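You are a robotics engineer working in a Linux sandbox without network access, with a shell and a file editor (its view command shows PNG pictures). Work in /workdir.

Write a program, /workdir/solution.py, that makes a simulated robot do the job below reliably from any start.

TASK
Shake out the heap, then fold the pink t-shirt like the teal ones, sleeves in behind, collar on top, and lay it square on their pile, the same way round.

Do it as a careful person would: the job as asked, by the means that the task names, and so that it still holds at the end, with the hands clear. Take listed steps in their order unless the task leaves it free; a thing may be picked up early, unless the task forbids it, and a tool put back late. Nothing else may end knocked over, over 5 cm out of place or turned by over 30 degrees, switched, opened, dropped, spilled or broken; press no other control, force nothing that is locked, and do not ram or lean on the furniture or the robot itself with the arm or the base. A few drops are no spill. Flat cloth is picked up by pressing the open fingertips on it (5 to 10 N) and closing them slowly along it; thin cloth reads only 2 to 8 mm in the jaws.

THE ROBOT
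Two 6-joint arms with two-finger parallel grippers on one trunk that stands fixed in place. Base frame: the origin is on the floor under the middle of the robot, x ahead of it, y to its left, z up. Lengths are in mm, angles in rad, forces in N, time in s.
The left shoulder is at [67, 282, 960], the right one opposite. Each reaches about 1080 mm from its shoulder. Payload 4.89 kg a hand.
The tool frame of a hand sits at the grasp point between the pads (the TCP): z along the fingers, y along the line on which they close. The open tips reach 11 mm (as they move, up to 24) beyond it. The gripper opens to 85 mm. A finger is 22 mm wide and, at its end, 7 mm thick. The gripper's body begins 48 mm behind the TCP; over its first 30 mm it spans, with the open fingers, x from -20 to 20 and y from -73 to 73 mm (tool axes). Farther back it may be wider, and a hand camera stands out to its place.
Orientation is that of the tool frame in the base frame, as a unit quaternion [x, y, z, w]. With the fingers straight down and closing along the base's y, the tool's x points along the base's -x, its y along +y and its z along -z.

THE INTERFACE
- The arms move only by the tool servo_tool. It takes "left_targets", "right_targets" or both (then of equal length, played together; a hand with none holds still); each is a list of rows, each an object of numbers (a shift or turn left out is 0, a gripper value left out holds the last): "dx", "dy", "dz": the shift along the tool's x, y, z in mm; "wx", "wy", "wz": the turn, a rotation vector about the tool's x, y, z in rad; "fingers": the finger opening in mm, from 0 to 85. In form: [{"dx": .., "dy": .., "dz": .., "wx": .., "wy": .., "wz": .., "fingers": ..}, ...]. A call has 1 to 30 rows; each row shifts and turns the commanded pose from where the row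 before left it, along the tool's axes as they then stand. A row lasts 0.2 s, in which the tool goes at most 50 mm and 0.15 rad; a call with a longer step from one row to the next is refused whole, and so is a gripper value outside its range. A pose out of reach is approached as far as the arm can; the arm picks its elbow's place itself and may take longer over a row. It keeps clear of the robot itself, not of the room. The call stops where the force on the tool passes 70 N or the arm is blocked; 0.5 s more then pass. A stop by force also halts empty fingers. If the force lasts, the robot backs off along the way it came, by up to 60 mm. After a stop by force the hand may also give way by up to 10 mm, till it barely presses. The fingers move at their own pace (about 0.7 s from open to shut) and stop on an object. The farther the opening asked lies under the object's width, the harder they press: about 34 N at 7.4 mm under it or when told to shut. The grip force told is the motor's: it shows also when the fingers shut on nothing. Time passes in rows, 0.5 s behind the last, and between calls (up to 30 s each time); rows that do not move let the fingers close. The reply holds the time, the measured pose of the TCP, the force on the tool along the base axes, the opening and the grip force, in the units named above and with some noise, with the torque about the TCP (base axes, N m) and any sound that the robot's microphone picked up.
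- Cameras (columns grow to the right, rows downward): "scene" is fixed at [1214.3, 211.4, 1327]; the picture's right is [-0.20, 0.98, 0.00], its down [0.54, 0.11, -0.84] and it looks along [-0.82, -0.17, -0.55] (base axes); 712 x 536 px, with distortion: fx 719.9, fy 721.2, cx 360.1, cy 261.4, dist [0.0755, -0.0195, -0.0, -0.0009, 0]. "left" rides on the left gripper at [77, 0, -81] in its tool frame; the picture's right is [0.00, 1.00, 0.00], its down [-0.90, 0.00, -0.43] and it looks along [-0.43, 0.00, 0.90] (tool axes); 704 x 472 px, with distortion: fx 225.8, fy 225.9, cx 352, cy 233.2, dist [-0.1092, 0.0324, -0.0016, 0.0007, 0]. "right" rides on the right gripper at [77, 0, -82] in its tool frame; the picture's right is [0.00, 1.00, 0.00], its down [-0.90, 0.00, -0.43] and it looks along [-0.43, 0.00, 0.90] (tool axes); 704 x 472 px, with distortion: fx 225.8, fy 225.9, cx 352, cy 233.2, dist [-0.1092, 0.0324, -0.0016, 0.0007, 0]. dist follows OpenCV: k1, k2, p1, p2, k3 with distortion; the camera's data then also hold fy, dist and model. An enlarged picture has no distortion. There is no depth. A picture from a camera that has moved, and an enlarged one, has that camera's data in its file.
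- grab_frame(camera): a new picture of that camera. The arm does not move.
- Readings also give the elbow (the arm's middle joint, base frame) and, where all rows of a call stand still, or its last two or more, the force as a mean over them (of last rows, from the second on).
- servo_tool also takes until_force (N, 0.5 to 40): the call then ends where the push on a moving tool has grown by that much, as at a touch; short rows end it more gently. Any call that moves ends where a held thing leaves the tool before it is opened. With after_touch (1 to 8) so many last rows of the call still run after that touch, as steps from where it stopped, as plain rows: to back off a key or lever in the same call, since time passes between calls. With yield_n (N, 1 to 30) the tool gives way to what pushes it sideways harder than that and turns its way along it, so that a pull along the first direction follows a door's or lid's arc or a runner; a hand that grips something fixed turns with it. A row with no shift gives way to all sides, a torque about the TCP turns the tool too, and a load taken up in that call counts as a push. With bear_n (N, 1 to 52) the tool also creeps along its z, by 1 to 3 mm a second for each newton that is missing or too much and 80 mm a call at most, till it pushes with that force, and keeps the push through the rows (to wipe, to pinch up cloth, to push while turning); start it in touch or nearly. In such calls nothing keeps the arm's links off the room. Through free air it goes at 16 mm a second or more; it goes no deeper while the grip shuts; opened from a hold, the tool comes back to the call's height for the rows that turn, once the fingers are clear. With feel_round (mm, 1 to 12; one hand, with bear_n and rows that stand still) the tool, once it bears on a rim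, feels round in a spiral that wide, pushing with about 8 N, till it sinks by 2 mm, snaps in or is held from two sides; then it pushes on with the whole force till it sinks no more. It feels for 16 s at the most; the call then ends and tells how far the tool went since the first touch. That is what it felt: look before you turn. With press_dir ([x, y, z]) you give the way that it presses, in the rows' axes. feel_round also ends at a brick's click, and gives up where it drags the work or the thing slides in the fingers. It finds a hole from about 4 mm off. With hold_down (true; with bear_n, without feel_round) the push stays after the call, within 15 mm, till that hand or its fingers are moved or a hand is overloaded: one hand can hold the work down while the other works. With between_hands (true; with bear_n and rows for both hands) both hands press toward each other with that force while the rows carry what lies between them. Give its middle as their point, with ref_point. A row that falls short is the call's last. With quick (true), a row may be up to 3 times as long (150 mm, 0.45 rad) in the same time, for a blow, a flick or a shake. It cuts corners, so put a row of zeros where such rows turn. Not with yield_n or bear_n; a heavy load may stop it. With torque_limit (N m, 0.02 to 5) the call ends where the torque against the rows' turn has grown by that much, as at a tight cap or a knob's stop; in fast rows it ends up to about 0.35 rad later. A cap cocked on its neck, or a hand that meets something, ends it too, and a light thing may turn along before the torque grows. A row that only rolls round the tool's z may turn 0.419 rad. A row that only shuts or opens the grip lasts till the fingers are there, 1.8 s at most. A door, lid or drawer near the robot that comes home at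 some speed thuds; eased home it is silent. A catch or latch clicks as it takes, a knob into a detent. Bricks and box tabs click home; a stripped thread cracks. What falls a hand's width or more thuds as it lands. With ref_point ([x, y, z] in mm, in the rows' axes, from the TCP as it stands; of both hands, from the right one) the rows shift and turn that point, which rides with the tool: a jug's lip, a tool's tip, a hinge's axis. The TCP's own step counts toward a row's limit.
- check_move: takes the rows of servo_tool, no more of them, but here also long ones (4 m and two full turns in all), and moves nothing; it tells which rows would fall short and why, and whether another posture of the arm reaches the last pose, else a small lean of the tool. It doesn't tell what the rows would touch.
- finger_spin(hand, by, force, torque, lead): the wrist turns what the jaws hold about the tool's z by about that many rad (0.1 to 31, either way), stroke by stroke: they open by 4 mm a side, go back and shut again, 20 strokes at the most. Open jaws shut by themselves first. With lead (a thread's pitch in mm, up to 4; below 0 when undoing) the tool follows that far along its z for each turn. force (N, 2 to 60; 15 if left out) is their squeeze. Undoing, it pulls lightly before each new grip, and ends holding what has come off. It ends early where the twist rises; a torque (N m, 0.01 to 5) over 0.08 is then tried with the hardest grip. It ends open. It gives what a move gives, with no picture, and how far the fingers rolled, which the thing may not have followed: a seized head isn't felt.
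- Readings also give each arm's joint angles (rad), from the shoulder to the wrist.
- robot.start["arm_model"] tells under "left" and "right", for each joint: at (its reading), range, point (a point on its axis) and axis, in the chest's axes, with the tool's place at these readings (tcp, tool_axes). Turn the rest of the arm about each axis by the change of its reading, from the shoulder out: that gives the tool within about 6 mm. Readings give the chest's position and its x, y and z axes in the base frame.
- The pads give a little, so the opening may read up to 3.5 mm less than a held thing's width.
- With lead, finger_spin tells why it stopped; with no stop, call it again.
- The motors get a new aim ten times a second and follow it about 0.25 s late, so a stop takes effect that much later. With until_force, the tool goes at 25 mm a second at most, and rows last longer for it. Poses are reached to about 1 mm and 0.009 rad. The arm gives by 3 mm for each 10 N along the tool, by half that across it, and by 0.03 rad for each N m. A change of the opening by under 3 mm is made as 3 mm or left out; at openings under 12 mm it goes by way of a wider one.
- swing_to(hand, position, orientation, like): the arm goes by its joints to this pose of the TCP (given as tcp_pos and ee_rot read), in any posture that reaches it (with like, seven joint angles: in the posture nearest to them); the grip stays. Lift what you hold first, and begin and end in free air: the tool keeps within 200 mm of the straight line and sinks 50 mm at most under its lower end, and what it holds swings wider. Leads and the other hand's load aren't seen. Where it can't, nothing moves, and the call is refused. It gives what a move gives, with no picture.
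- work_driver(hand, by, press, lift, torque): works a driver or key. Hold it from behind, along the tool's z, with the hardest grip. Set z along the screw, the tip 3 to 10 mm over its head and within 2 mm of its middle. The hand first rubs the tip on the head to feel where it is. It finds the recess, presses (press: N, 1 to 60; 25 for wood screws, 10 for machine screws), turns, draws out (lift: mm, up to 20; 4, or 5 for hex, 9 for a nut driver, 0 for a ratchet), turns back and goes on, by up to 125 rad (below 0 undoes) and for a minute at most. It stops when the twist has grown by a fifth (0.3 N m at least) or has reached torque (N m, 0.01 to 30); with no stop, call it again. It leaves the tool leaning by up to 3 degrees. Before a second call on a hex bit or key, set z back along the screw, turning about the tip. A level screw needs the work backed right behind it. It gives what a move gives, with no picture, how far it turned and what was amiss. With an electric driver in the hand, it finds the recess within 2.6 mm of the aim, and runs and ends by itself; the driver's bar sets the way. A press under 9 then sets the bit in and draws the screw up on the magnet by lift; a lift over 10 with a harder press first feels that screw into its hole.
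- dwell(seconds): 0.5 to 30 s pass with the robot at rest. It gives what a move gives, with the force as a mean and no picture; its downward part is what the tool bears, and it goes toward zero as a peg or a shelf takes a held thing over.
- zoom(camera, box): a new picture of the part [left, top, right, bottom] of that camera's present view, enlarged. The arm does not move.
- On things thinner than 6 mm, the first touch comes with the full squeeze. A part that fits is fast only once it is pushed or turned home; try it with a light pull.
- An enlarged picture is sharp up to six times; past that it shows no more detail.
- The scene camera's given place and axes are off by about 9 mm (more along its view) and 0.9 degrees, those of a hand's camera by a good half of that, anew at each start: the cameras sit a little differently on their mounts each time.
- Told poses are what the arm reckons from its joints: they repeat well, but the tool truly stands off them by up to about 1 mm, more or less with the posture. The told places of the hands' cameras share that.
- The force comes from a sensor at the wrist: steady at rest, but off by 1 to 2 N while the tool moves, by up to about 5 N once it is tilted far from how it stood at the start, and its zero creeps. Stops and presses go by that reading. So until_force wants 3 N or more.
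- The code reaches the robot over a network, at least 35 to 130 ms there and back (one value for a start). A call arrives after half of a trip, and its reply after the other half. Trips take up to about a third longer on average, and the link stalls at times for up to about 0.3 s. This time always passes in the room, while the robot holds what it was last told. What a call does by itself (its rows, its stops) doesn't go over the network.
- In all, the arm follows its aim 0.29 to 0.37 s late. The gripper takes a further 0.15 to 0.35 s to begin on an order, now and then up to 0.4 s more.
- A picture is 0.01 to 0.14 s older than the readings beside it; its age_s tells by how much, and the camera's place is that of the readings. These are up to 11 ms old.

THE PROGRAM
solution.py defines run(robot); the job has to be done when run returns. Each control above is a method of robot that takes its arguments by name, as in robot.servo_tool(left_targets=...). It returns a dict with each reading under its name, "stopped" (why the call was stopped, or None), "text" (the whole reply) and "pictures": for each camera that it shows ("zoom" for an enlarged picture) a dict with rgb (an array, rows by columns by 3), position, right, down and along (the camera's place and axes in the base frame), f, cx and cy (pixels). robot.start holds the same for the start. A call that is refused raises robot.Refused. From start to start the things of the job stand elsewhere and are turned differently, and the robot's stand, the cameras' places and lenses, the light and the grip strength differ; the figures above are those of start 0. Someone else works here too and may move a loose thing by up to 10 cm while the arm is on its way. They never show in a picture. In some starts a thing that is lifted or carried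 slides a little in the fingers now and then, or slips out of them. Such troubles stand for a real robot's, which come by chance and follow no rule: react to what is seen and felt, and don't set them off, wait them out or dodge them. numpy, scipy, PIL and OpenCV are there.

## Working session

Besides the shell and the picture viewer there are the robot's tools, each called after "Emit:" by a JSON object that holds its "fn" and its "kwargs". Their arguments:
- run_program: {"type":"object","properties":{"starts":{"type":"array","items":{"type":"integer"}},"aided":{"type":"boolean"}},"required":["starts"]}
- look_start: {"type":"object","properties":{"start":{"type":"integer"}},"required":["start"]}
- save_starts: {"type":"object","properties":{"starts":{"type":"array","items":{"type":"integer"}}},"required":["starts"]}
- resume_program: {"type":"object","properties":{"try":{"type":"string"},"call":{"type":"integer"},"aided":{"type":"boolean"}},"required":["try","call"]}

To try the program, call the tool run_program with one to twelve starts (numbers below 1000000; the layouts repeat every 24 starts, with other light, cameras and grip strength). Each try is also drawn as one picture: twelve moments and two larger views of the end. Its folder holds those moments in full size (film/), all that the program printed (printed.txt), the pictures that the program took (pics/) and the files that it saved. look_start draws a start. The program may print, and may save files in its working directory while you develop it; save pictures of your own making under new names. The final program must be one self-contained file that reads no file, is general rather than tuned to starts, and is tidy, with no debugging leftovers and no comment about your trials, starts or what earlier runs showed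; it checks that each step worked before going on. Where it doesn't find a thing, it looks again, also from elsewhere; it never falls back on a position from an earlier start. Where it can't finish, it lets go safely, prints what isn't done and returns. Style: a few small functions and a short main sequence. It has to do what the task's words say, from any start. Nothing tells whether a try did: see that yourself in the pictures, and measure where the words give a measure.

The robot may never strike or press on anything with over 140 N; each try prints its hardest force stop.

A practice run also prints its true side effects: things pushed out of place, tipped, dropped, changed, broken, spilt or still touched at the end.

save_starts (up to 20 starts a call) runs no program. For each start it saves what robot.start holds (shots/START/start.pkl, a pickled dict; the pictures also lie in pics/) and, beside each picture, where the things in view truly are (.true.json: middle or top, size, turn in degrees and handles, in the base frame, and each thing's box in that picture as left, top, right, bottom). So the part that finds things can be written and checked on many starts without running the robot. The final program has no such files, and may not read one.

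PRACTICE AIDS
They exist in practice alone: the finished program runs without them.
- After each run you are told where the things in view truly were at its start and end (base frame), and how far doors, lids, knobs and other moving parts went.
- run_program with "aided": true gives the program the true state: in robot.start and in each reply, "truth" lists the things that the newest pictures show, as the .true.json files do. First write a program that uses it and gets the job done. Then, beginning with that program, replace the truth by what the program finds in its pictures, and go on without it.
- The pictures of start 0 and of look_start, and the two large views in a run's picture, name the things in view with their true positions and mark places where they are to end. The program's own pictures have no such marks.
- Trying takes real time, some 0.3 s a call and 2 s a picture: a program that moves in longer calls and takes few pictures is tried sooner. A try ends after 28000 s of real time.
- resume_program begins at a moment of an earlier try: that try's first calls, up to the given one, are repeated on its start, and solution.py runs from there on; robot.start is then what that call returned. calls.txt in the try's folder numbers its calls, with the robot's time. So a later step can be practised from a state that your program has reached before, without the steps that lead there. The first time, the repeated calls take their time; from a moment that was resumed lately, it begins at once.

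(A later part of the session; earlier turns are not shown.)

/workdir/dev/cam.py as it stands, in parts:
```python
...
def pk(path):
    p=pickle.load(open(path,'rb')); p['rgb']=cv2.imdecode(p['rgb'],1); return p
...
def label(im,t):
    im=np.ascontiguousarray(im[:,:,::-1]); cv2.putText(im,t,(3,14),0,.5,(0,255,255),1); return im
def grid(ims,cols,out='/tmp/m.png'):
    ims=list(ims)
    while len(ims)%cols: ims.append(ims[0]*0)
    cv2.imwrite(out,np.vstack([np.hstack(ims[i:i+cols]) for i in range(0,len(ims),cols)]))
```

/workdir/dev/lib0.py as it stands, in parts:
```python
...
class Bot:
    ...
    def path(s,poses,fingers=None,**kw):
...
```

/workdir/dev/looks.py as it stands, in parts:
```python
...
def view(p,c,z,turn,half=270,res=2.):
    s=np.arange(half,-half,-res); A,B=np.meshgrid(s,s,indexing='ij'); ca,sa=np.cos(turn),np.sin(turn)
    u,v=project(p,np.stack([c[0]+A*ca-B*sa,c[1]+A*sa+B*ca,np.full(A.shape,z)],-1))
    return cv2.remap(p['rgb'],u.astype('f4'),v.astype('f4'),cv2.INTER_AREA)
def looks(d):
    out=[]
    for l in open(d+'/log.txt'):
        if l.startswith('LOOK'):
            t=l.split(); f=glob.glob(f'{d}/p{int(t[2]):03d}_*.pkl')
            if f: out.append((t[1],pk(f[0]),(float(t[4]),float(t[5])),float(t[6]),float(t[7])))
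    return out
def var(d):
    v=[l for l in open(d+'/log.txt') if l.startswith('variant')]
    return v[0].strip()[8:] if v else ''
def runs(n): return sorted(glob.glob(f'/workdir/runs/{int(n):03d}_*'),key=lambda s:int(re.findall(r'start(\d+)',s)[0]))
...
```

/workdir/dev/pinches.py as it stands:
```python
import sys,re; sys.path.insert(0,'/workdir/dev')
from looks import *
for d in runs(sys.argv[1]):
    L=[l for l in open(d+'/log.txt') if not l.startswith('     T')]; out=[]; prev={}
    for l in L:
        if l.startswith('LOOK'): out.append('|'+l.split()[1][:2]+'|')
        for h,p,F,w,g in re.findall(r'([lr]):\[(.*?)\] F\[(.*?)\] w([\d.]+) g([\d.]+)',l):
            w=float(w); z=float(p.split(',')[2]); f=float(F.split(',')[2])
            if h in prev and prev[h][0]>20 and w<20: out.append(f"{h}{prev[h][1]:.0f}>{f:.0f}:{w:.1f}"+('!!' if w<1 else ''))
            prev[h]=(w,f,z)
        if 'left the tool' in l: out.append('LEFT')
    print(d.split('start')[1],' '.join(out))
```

Emit:
{"fn": "run_program", "kwargs": {"starts": [889,890,891,893,895,896,897,899,901,904,906,910]}}

```text
start 889: the program ran to its end; ended at 162 s after 84 calls; force stops 0; side effects: none; picture: runs/012_start889/film.png
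truly, at the start (base frame, mm): pink t-shirt middle [800.0, 71.0, 773.0], its own corners (two of the hem, then the upper outer ends) [[765.0, 161.0, 746.0], [758.0, 72.0, 742.0], [739.0, -16.0, 742.0], [888.0, 122.0, 741.0]], the middle of its top edge [846.0, -13.0, 755.0], 23% lying open
truly, at the end (base frame, mm): pink t-shirt middle [787.0, 467.0, 798.0], its own corners (two of the hem, then the upper outer ends) [[834.0, 393.0, 807.0], [764.0, 365.0, 808.0], [697.0, 461.0, 750.0], [908.0, 409.0, 774.0]], the middle of its top edge [711.0, 419.0, 789.0], 34% lying open; folded teal t-shirt middle [803.0, 461.0, 779.0], turned 178.0 degrees; folded teal t-shirt middle [797.0, 455.0, 759.0], turned 176.0 degrees; laundry board middle [799.0, 455.0, 744.0], turned 177.0 degrees

start 890: the program ran to its end; ended at 168 s after 86 calls; force stops 0; side effects: none; picture: runs/012_start890/film.png
truly, at the start (base frame, mm): pink t-shirt middle [687.0, -231.0, 773.0], its own corners (two of the hem, then the upper outer ends) [[669.0, -137.0, 746.0], [646.0, -224.0, 742.0], [612.0, -307.0, 742.0], [782.0, -198.0, 741.0]], the middle of its top edge [717.0, -323.0, 755.0], 23% lying open; folded teal t-shirt middle [697.0, 137.0, 779.0], turned 174.0 degrees; folded teal t-shirt middle [691.0, 132.0, 759.0], turned 172.0 degrees; laundry board middle [692.0, 131.0, 744.0], turned 173.0 degrees
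truly, at the end (base frame, mm): pink t-shirt middle [702.0, 156.0, 801.0], its own corners (two of the hem, then the upper outer ends) [[730.0, 62.0, 799.0], [673.0, 65.0, 797.0], [656.0, 144.0, 798.0], [742.0, 145.0, 799.0]], the middle of its top edge [698.0, 67.0, 796.0], 29% lying open; folded teal t-shirt middle [697.0, 137.0, 779.0], turned 174.0 degrees; folded teal t-shirt middle [691.0, 132.0, 759.0], turned 172.0 degrees; laundry board middle [692.0, 131.0, 744.0], turned 173.0 degrees

start 891: the program ran to its end; ended at 211 s after 104 calls; force stops 0; side effects: none; picture: runs/012_start891/film.png
truly, at the start (base frame, mm): pink t-shirt middle [614.0, 495.0, 773.0], its own corners (two of the hem, then the upper outer ends) [[522.0, 520.0, 746.0], [588.0, 461.0, 742.0], [648.0, 394.0, 742.0], [626.0, 595.0, 741.0]], the middle of its top edge [709.0, 482.0, 755.0], 23% lying open; folded teal t-shirt middle [300.0, 770.0, 779.0], turned -132.0 degrees; folded teal t-shirt middle [301.0, 762.0, 759.0], turned -135.0 degrees; laundry board middle [302.0, 763.0, 744.0], turned -133.0 degrees
truly, at the end (base frame, mm): pink t-shirt middle [288.0, 775.0, 800.0], its own corners (two of the hem, then the upper outer ends) [[392.0, 731.0, 800.0], [307.0, 649.0, 805.0], [217.0, 695.0, 750.0], [256.0, 814.0, 798.0]], the middle of its top edge [353.0, 714.0, 796.0], 30% lying open; folded teal t-shirt middle [300.0, 770.0, 779.0], turned -132.0 degrees; folded teal t-shirt middle [301.0, 762.0, 759.0], turned -135.0 degrees; laundry board middle [302.0, 763.0, 744.0], turned -133.0 degrees

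start 893: the program ran to its end; ended at 173 s after 85 calls; force stops 0; side effects: none; picture: runs/012_start893/film.png
truly, at the start (base frame, mm): pink t-shirt middle [744.0, 71.0, 773.0], its own corners (two of the hem, then the upper outer ends) [[741.0, 167.0, 746.0], [704.0, 86.0, 742.0], [657.0, 9.0, 742.0], [843.0, 89.0, 741.0]], the middle of its top edge [759.0, -24.0, 755.0], 23% lying open; folded teal t-shirt middle [701.0, 478.0, 779.0], turned -177.0 degrees; folded teal t-shirt middle [696.0, 471.0, 759.0], turned -180.0 degrees; laundry board middle [697.0, 471.0, 744.0], turned -179.0 degrees
truly, at the end (base frame, mm): pink t-shirt middle [698.0, 485.0, 803.0], its own corners (two of the hem, then the upper outer ends) [[743.0, 385.0, 800.0], [677.0, 391.0, 804.0], [610.0, 492.0, 799.0], [784.0, 536.0, 799.0]], the middle of its top edge [703.0, 397.0, 809.0], 28% lying open; folded teal t-shirt middle [701.0, 478.0, 779.0], turned -177.0 degrees; folded teal t-shirt middle [696.0, 472.0, 759.0], turned -180.0 degrees; laundry board middle [697.0, 471.0, 744.0], turned -179.0 degrees

start 895: the program ran to its end; ended at 229 s after 109 calls; force stops 0; side effects: none; picture: runs/012_start895/film.png
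truly, at the start (base frame, mm): pink t-shirt middle [409.0, 272.0, 773.0], its own corners (two of the hem, then the upper outer ends) [[400.0, 367.0, 746.0], [369.0, 284.0, 742.0], [328.0, 203.0, 742.0], [508.0, 297.0, 741.0]], the middle of its top edge [432.0, 178.0, 755.0], 23% lying open; folded teal t-shirt middle [388.0, 658.0, 779.0], turned 176.0 degrees; folded teal t-shirt middle [382.0, 653.0, 759.0], turned 173.0 degrees; laundry board middle [383.0, 652.0, 744.0], turned 175.0 degrees
truly, at the end (base frame, mm): pink t-shirt middle [382.0, 684.0, 804.0], its own corners (two of the hem, then the upper outer ends) [[422.0, 573.0, 801.0], [306.0, 550.0, 788.0], [334.0, 730.0, 801.0], [379.0, 699.0, 807.0]], the middle of its top edge [360.0, 615.0, 796.0], 31% lying open; folded teal t-shirt middle [388.0, 659.0, 779.0], turned 176.0 degrees; folded teal t-shirt middle [383.0, 653.0, 759.0], turned 173.0 degrees; laundry board middle [383.0, 652.0, 744.0], turned 175.0 degrees

start 896: the program ran to its end; ended at 190 s after 96 calls; force stops 0; side effects: none; picture: runs/012_start896/film.png
truly, at the start (base frame, mm): pink t-shirt middle [669.0, 421.0, 773.0], its own corners (two of the hem, then the upper outer ends) [[604.0, 491.0, 746.0], [629.0, 406.0, 742.0], [645.0, 318.0, 742.0], [732.0, 501.0, 741.0]], the middle of its top edge [743.0, 360.0, 755.0], 23% lying open; folded teal t-shirt middle [328.0, 662.0, 779.0], turned -123.0 degrees; folded teal t-shirt middle [330.0, 654.0, 759.0], turned -126.0 degrees; laundry board middle [331.0, 654.0, 744.0], turned -124.0 degrees
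truly, at the end (base frame, mm): pink t-shirt middle [315.0, 667.0, 802.0], its own corners (two of the hem, then the upper outer ends) [[420.0, 634.0, 799.0], [383.0, 578.0, 801.0], [246.0, 581.0, 785.0], [349.0, 745.0, 800.0]], the middle of its top edge [372.0, 604.0, 795.0], 31% lying open; folded teal t-shirt middle [328.0, 662.0, 779.0], turned -123.0 degrees; folded teal t-shirt middle [330.0, 654.0, 759.0], turned -126.0 degrees; laundry board middle [331.0, 655.0, 744.0], turned -124.0 degrees

start 897: the program ran to its end; ended at 171 s after 84 calls; force stops 0; side effects: none; picture: runs/012_start897/film.png
truly, at the start (base frame, mm): pink t-shirt middle [632.0, -315.0, 773.0], its own corners (two of the hem, then the upper outer ends) [[608.0, -223.0, 746.0], [591.0, -310.0, 742.0], [563.0, -396.0, 742.0], [725.0, -274.0, 741.0]], the middle of its top edge [669.0, -404.0, 755.0], 22% lying open; folded teal t-shirt middle [542.0, 117.0, 779.0], turned -176.0 degrees; folded teal t-shirt middle [537.0, 111.0, 759.0], turned -178.0 degrees; laundry board middle [538.0, 111.0, 744.0], turned -177.0 degrees
truly, at the end (base frame, mm): pink t-shirt middle [536.0, 126.0, 801.0], its own corners (two of the hem, then the upper outer ends) [[576.0, 44.0, 800.0], [484.0, 37.0, 800.0], [449.0, 99.0, 809.0], [596.0, 127.0, 799.0]], the middle of its top edge [557.0, 34.0, 798.0], 29% lying open; folded teal t-shirt middle [541.0, 117.0, 779.0], turned -176.0 degrees; folded teal t-shirt middle [537.0, 111.0, 759.0], turned -178.0 degrees; laundry board middle [538.0, 111.0, 744.0], turned -177.0 degrees

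start 899: the program ran to its end; ended at 186 s after 91 calls; force stops 0; side effects: none; picture: runs/012_start899/film.png
truly, at the start (base frame, mm): pink t-shirt middle [454.0, 320.0, 773.0], its own corners (two of the hem, then the upper outer ends) [[426.0, 411.0, 746.0], [412.0, 324.0, 742.0], [387.0, 237.0, 742.0], [545.0, 364.0, 741.0]], the middle of its top edge [494.0, 232.0, 755.0], 23% lying open; folded teal t-shirt middle [450.0, 705.0, 779.0], turned -177.0 degrees; folded teal t-shirt middle [445.0, 698.0, 759.0], turned 180.0 degrees; laundry board middle [446.0, 698.0, 744.0], turned -179.0 degrees
truly, at the end (base frame, mm): pink t-shirt middle [435.0, 704.0, 803.0], its own corners (two of the hem, then the upper outer ends) [[473.0, 602.0, 804.0], [405.0, 602.0, 801.0], [350.0, 686.0, 796.0], [471.0, 747.0, 805.0]], the middle of its top edge [438.0, 628.0, 820.0], 29% lying open; folded teal t-shirt middle [447.0, 703.0, 779.0], turned -179.0 degrees; folded teal t-shirt middle [441.0, 697.0, 759.0], turned 178.0 degrees; laundry board middle [443.0, 697.0, 744.0], turned 180.0 degrees

start 901: the program ran to its end; ended at 158 s after 90 calls; force stops 0; side effects: none; picture: runs/012_start901/film.png
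truly, at the start (base frame, mm): pink t-shirt middle [754.0, 69.0, 773.0], its own corners (two of the hem, then the upper outer ends) [[765.0, 164.0, 746.0], [717.0, 90.0, 742.0], [659.0, 20.0, 742.0], [855.0, 72.0, 741.0]], the middle of its top edge [755.0, -27.0, 755.0], 23% lying open; folded teal t-shirt middle [697.0, 472.0, 779.0], turned 172.0 degrees; folded teal t-shirt middle [690.0, 467.0, 759.0], turned 170.0 degrees; laundry board middle [692.0, 466.0, 744.0], turned 171.0 degrees
truly, at the end (base frame, mm): pink t-shirt middle [695.0, 474.0, 807.0], its own corners (two of the hem, then the upper outer ends) [[705.0, 371.0, 800.0], [665.0, 379.0, 810.0], [613.0, 523.0, 790.0], [713.0, 463.0, 802.0]], the middle of its top edge [668.0, 398.0, 803.0], 25% lying open; folded teal t-shirt middle [697.0, 472.0, 779.0], turned 172.0 degrees; folded teal t-shirt middle [690.0, 467.0, 759.0], turned 170.0 degrees; laundry board middle [692.0, 466.0, 744.0], turned 171.0 degrees

start 904: the program ran to its end; ended at 157 s after 85 calls; force stops 0; side effects: none; picture: runs/012_start904/film.png
truly, at the start (base frame, mm): pink t-shirt middle [615.0, -207.0, 773.0], its own corners (two of the hem, then the upper outer ends) [[626.0, -112.0, 746.0], [578.0, -187.0, 742.0], [520.0, -256.0, 742.0], [716.0, -203.0, 741.0]], the middle of its top edge [616.0, -303.0, 755.0], 23% lying open; folded teal t-shirt middle [557.0, 240.0, 779.0], turned 170.0 degrees; folded teal t-shirt middle [551.0, 235.0, 759.0], turned 167.0 degrees; laundry board middle [552.0, 234.0, 744.0], turned 169.0 degrees
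truly, at the end (base frame, mm): pink t-shirt middle [554.0, 261.0, 801.0], its own corners (two of the hem, then the upper outer ends) [[574.0, 163.0, 798.0], [480.0, 168.0, 802.0], [495.0, 328.0, 799.0], [604.0, 242.0, 799.0]], the middle of its top edge [525.0, 177.0, 796.0], 32% lying open; folded teal t-shirt middle [557.0, 240.0, 779.0], turned 170.0 degrees; folded teal t-shirt middle [551.0, 235.0, 759.0], turned 167.0 degrees; laundry board middle [552.0, 234.0, 744.0], turned 169.0 degrees

start 906: the program ran to its end; ended at 241 s after 123 calls; force stops 0; side effects: none; picture: runs/012_start906/film.png
truly, at the start (base frame, mm): pink t-shirt middle [843.0, 124.0, 773.0], its own corners (two of the hem, then the upper outer ends) [[809.0, 214.0, 746.0], [801.0, 125.0, 742.0], [782.0, 37.0, 742.0], [931.0, 174.0, 741.0]], the middle of its top edge [888.0, 40.0, 755.0], 22% lying open; folded teal t-shirt middle [809.0, 571.0, 779.0], turned 177.0 degrees; folded teal t-shirt middle [803.0, 565.0, 759.0], turned 174.0 degrees; laundry board middle [804.0, 565.0, 744.0], turned 176.0 degrees
truly, at the end (base frame, mm): pink t-shirt middle [807.0, 569.0, 801.0], its own corners (two of the hem, then the upper outer ends) [[901.0, 457.0, 775.0], [757.0, 470.0, 802.0], [692.0, 549.0, 768.0], [825.0, 625.0, 795.0]], the middle of its top edge [822.0, 490.0, 797.0], 34% lying open; folded teal t-shirt middle [815.0, 559.0, 779.0], turned 177.0 degrees; folded teal t-shirt middle [810.0, 553.0, 759.0], turned 174.0 degrees; laundry board middle [811.0, 553.0, 744.0], turned 176.0 degrees

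start 910: the program ran to its end; ended at 166 s after 85 calls; force stops 0; side effects: none; picture: runs/012_start910/film.png
truly, at the start (base frame, mm): pink t-shirt middle [607.0, 192.0, 773.0], its own corners (two of the hem, then the upper outer ends) [[600.0, 287.0, 746.0], [567.0, 204.0, 742.0], [525.0, 125.0, 742.0], [706.0, 216.0, 741.0]], the middle of its top edge [628.0, 98.0, 755.0], 23% lying open; folded teal t-shirt middle [658.0, 634.0, 779.0], turned 171.0 degrees; folded teal t-shirt middle [651.0, 629.0, 759.0], turned 169.0 degrees; laundry board middle [653.0, 628.0, 744.0], turned 170.0 degrees
truly, at the end (base frame, mm): pink t-shirt middle [656.0, 642.0, 803.0], its own corners (two of the hem, then the upper outer ends) [[646.0, 549.0, 806.0], [598.0, 562.0, 799.0], [575.0, 676.0, 796.0], [695.0, 624.0, 802.0]], the middle of its top edge [622.0, 566.0, 801.0], 29% lying open; folded teal t-shirt middle [658.0, 634.0, 779.0], turned 171.0 degrees; folded teal t-shirt middle [651.0, 629.0, 759.0], turned 169.0 degrees; laundry board middle [653.0, 628.0, 744.0], turned 170.0 degrees
```

```bash
cd /workdir; cat > dev/last.py <<'EOF'
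"""per run: last strip, half, placed"""
import sys,re; sys.path.insert(0,'/workdir/dev')
from looks import *
sel=[int(a) for a in sys.argv[2:]]; ims=[]
for i,d in enumerate(runs(sys.argv[1])):
    if sel and i not in sel: continue
    L=looks(d); r=[]
    for want,half in(('strip',220),('half',140),('placed',140)):
        c=[x for x in L if x[0]==want]
        if c:
            tag,p,c,z,turn=c[-1]; im=view(p,c,z+2,turn,half,1.12); h=im.shape[0]; im=im[(h-250)//2:(h-250)//2+250]
            r.append(label(im,d.split('start')[1]+' '+var(d) if not r else tag))
        else: r.append(np.zeros((250,len(np.arange(half,-half,-1.12)),3),'u1'))
    ims.append(np.hstack(r))
grid(ims,2)
EOF
python3 dev/last.py 12; for d in runs/012_start*; do echo -n "${d##*start} "; grep -E '^(LANE|TROUBLE|measure|felt)' $d/log.txt | tr '\n' ';'; echo; done; python3 dev/pinches.py 12 | cut -c40-
```

```text
889 felt 788.1;felt 739.1;LANE [ 815 -100] 88 rel 0;measure [ 806 -106] 83.7 L 388 W 290;TROUBLE in pinch : the cloth is out of reach;TROUBLE in pinch : the cloth is out of reach;TROUBLE in pinch : the cloth is out of reach;measure [775 -97] 66.7 L 383 W 209;
890 felt 788.6;felt 739.5;LANE [ 775 -393] 94 rel 10;measure [ 781 -397] 97.3 L 388 W 289;measure [ 778 -402] 96.8 L 390 W 181;
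891 felt 788.1;felt 739.1;LANE [741 453] 158 rel 20;measure [734 452] 155.1 L 383 W 287;measure [741 459] 154.6 L 380 W 169;
893 felt 788.0;felt 739.0;LANE [745 -99] 93 rel 0;measure [756 -92] 93.3 L 391 W 291;measure [ 759 -100] 93.8 L 396 W 190;
895 felt 808.9;felt 739.1;LANE [551 131] 105 rel 20;measure [512  88] 101.4 L 391 W 296;measure [434 106] 80.4 L 350 W 143;
896 felt 788.2;felt 739.3;LANE [745 297] 137 rel -10;measure [733 288] 135.1 L 385 W 296;measure [742 286] 135.1 L 389 W 195;
897 felt 789.2;felt 739.4;LANE [ 613 -439] 94 rel 0;measure [ 611 -432] 94.3 L 380 W 288;measure [ 613 -435] 96.3 L 380 W 177;
899 felt 788.6;felt 739.3;LANE [789 304] 162 rel 70;measure [784 323] 163.9 L 383 W 288;measure [785 326] 164.4 L 384 W 197;
901 felt 789.0;felt 739.3;LANE [ 741 -112] 92 rel 10;measure [ 719 -116] 89.7 L 376 W 302;measure [ 716 -123] 87.2 L 382 W 193;
904 felt 788.7;felt 739.3;LANE [ 590 -354] 90 rel 10;measure [ 575 -357] 85.5 L 404 W 301;measure [ 577 -362] 87.0 L 403 W 189;
906 felt 789.5;felt 739.5;LANE [875  26] 107 rel 20;measure [893  41] 111.1 L 386 W 289;TROUBLE in pinch : the fingers did not catch the cloth;measure [898  42] 109.6 L 382 W 208;
910 felt 789.2;felt 739.5;LANE [671  44] 91 rel 10;measure [661  41] 89.0 L 394 W 294;measure [671  39] 90.0 L 394 W 176;
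6>7:4.8 r9>10:5.3 |la| l7>9:2.0 r9>9:2.0 |fl| l10>12:4.0 r7>8:2.9 r13>11:3.3 |st| |st| |st| l8>9:4.4 r10>10:2.0 |pi| |ha| l6>8:3.5 |pl|
3>14:4.7 r8>7:4.3 |la| l8>8:1.9 r8>10:1.9 |fl| l8>8:6.5 r9>9:2.8 l15>14:1.9 r8>7:2.5 |st| l10>12:2.5 r6>8:7.1 |pi| |ha| l14>14:4.3 r11>15:5.9 |pl|
10>9:4.0 r10>10:6.0 |la| l6>6:2.4 r8>8:1.6 |fl| l14>16:2.8 r16>15:4.4 l7>8:2.4 l8>8:0.0!! l10>9:0.0!! l13>12:2.8 |st| l8>4:2.4 |st| l12>14:4.4 r7>7:2.0 |pi| |ha| l8>12:4.0 |pl|
 l7>6:5.1 r9>9:4.5 |la| l6>8:2.4 r10>11:1.9 |fl| l9>12:4.5 r8>9:2.9 l9>9:1.9 r8>9:1.9 |st| l5>5:2.4 r10>11:1.6 |pi| |ha| l6>8:3.2 |pl|
>10:4.0 r6>8:5.6 |la| l9>8:1.6 r6>9:1.6 |fl| l22>17:2.9 r9>6:4.0 l9>9:2.4 r7>7:1.9 |st| l12>11:6.1 |st| l18>16:7.7 l10>8:2.4 |st| l12>14:3.2 r8>10:2.4 |pi| |ha| l12>18:4.0 |pl|
>9:4.9 r8>7:6.8 |la| l7>8:1.9 r6>6:1.6 |fl| l15>6:6.5 r6>10:2.4 l8>8:1.9 l9>8:0.0!! l11>10:0.0!! l14>14:1.6 |st| l6>10:1.9 r11>8:3.2 |pi| |ha| l8>10:4.3 |pl|
4>15:3.5 r14>15:3.5 |la| l7>8:1.5 r9>7:2.5 |fl| l9>12:4.8 r8>3:2.8 l12>11:2.8 r6>6:2.5 |st| l8>10:4.0 r10>11:6.0 |pi| |ha| l9>14:7.2 r14>21:3.2 |pl|
2>11:4.4 r8>8:4.8 |la| l8>9:2.4 r6>5:2.0 |fl| l8>8:2.4 r11>12:3.5 l6>7:2.4 l12>14:3.3 |st| l7>10:2.9 r7>8:3.5 |pi| |ha| l8>12:4.0 |pl|
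>5:4.4 r6>7:4.1 |la| l7>6:1.5 r6>8:1.5 |fl| l11>12:9.5 r7>9:2.0 l11>10:1.5 r9>8:2.0 |st| l10>10:2.0 |st| l6>8:2.0 r7>8:2.4 |pi| |ha| l6>10:4.1 |pl|
7>8:4.3 r9>9:4.9 |la| l6>6:2.0 r7>6:2.3 |fl| l11>12:2.9 r6>11:2.3 l9>8:2.3 r8>8:2.3 |st| l10>10:2.0 r6>8:2.9 |pi| |ha| l15>22:5.5 r11>14:3.5 |pl|
>7:4.4 r6>6:5.3 |la| l7>6:2.3 r8>8:1.6 |fl| l8>7:3.7 r7>8:2.3 l11>11:2.8 l9>8:0.0!! l14>14:0.0!! l14>14:0.0!! |st| l6>6:3.7 l12>12:2.1 |st| l10>1:0.0!! LEFT l13>13:2.1 |st| l20>10:4.8 r8>8:3.2 |pi| |ha| l9>12:4.4 |pl|
>9:4.0 r9>9:4.8 |la| l6>6:2.3 r6>7:2.9 |fl| l10>12:10.8 r6>6:2.3 l8>8:2.3 r6>4:2.3 |st| l6>8:2.3 r7>10:2.0 |pi| |ha| l8>12:4.0 |pl|
```

View /tmp/m.png

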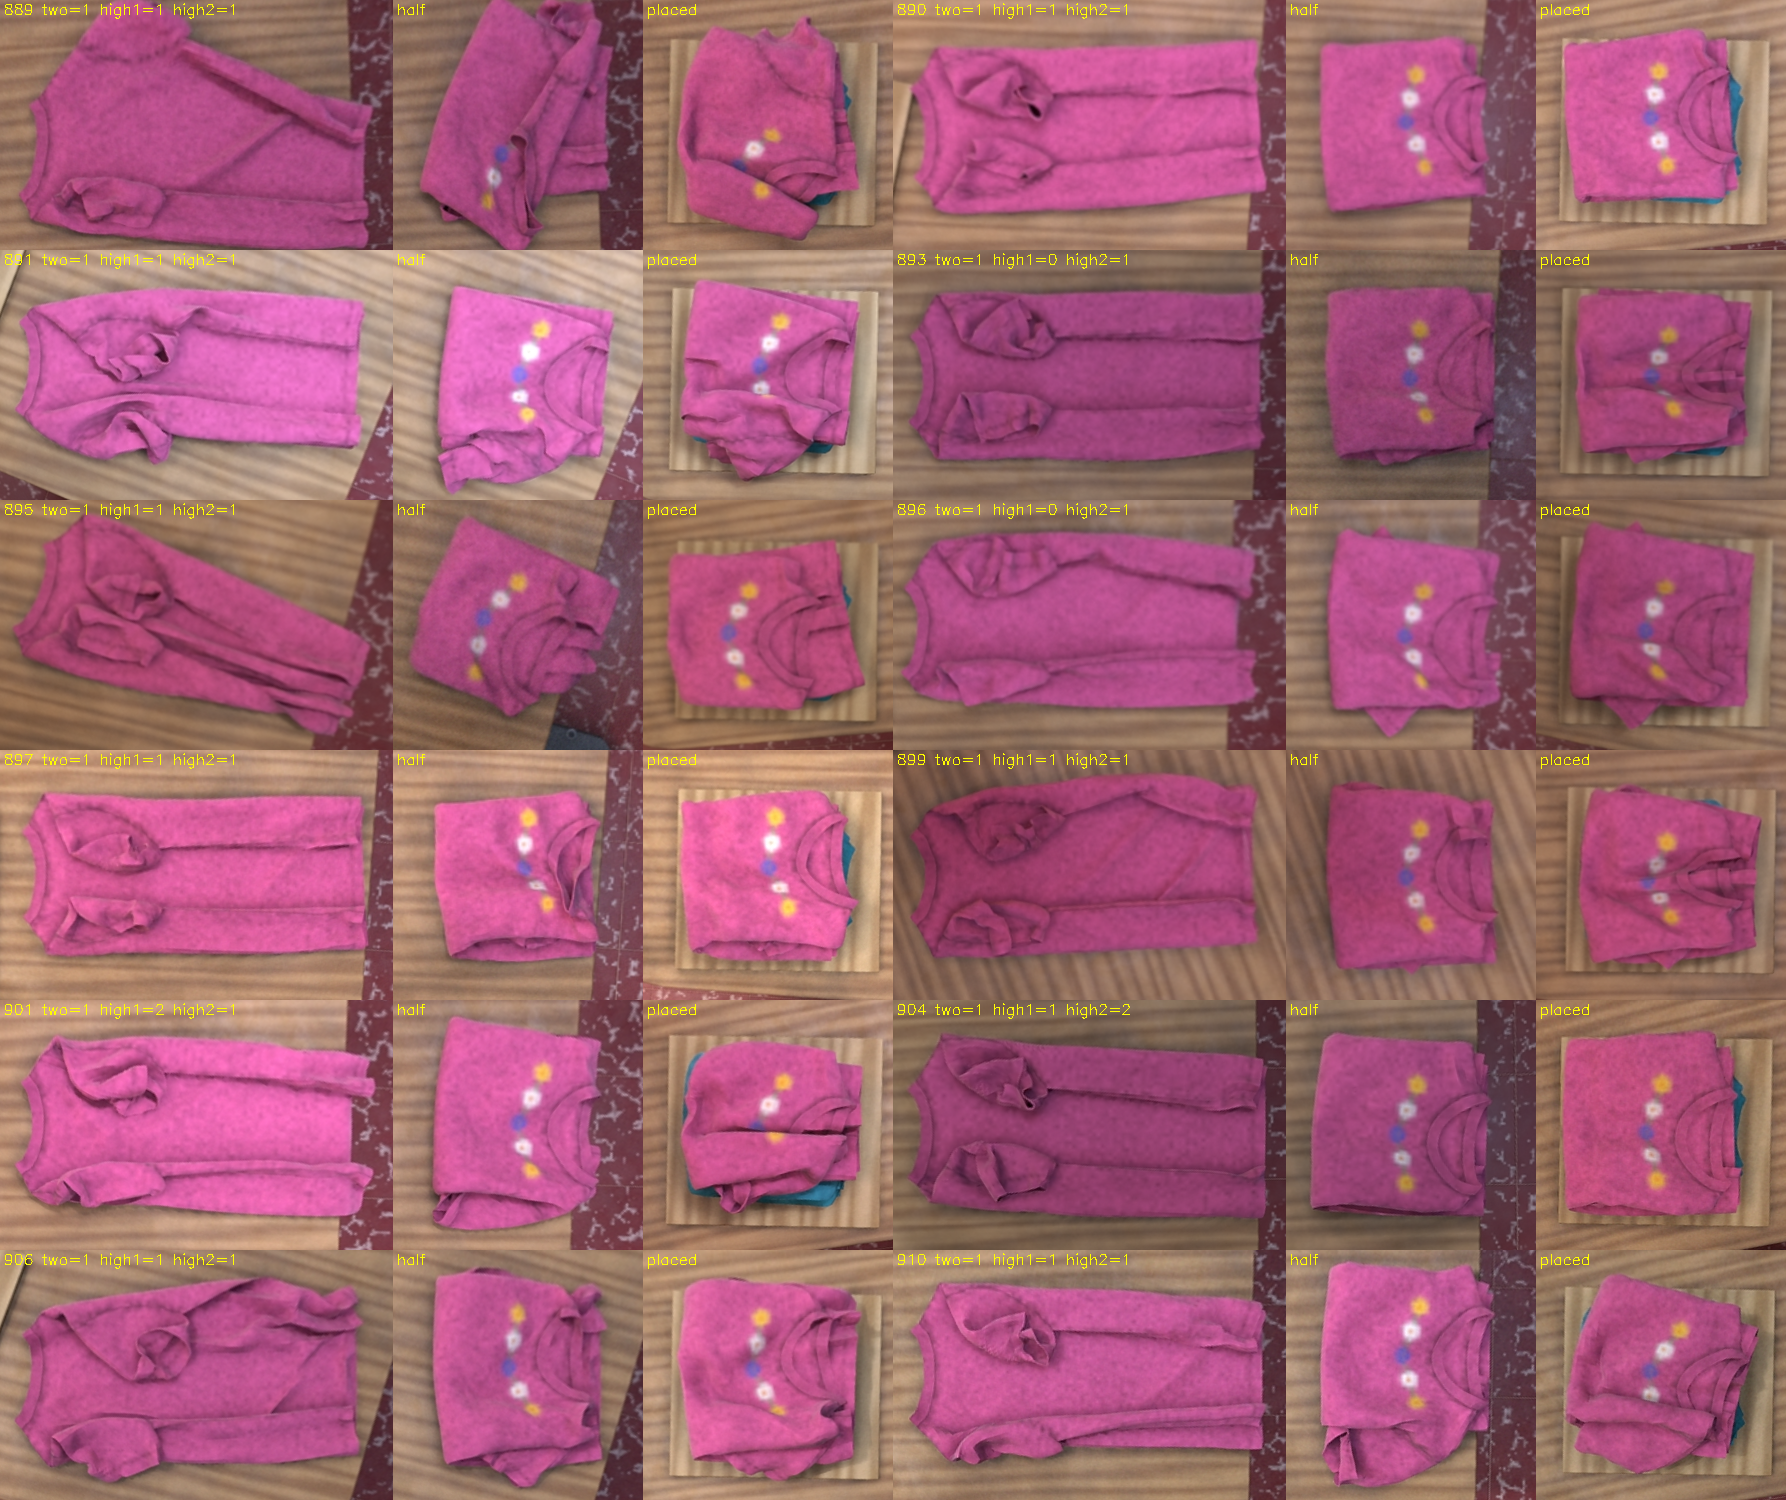

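```bash
cd /workdir; cat > dev/overlay.py <<'EOF'
"""looks with the moves that follow them"""
import sys,re,ast; sys.path.insert(0,'/workdir/dev')
from looks import *
import argparse; A=argparse.ArgumentParser(); A.add_argument('n'); A.add_argument('sel',nargs='*',type=int); A.add_argument('-t',default='flat,strip'); A.add_argument('-r',type=float,default=1.6); A.add_argument('-c',type=int,default=5); A.add_argument('-H',type=int,default=270); A.add_argument('-m',type=int,default=9); A=A.parse_args(); ims=[]
for i,d in enumerate(runs(A.n)):
    if A.sel and i not in A.sel: continue
    im=None; k=0
    for l in open(d+'/log.txt'):
        if l.startswith('LOOK') and l.split()[1]!='pile':
            t=l.split(); im=None
            if t[1] in A.t.split(',') and k<A.m:
                c=np.array([float(t[4]),float(t[5])]); turn=float(t[7]); k+=1
                im=label(view(pk(glob.glob(f'{d}/p{int(t[2]):03d}_*.pkl')[0]),c,float(t[6])+2,turn,A.H,A.r),t[1]+' '+d.split('start')[1]); ims.append(im)
        if l.startswith('MOVE') and im is not None:
            def px(p):
                q=np.array(p)-c; a=q[0]*np.cos(turn)+q[1]*np.sin(turn); b=-q[0]*np.sin(turn)+q[1]*np.cos(turn); return int((A.H-b)/A.r),int((A.H-a)/A.r)
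            for h,a,b,le,tw in ast.literal_eval(l[l.index('['):]):
                col=(0,255,255) if h=='l' else (255,255,0); cv2.circle(im,px(a),3,col,1); cv2.arrowedLine(im,px(a),px(b),col,1,tipLength=.05); cv2.putText(im,le[4:]+'/'+tw[5:],(px(a)[0]+5,px(a)[1]),0,.33,col,1)
grid(ims,A.c)
EOF
python3 dev/overlay.py 12 -m 2 -c 6 -r 1.8
```

```text
(no output)
```

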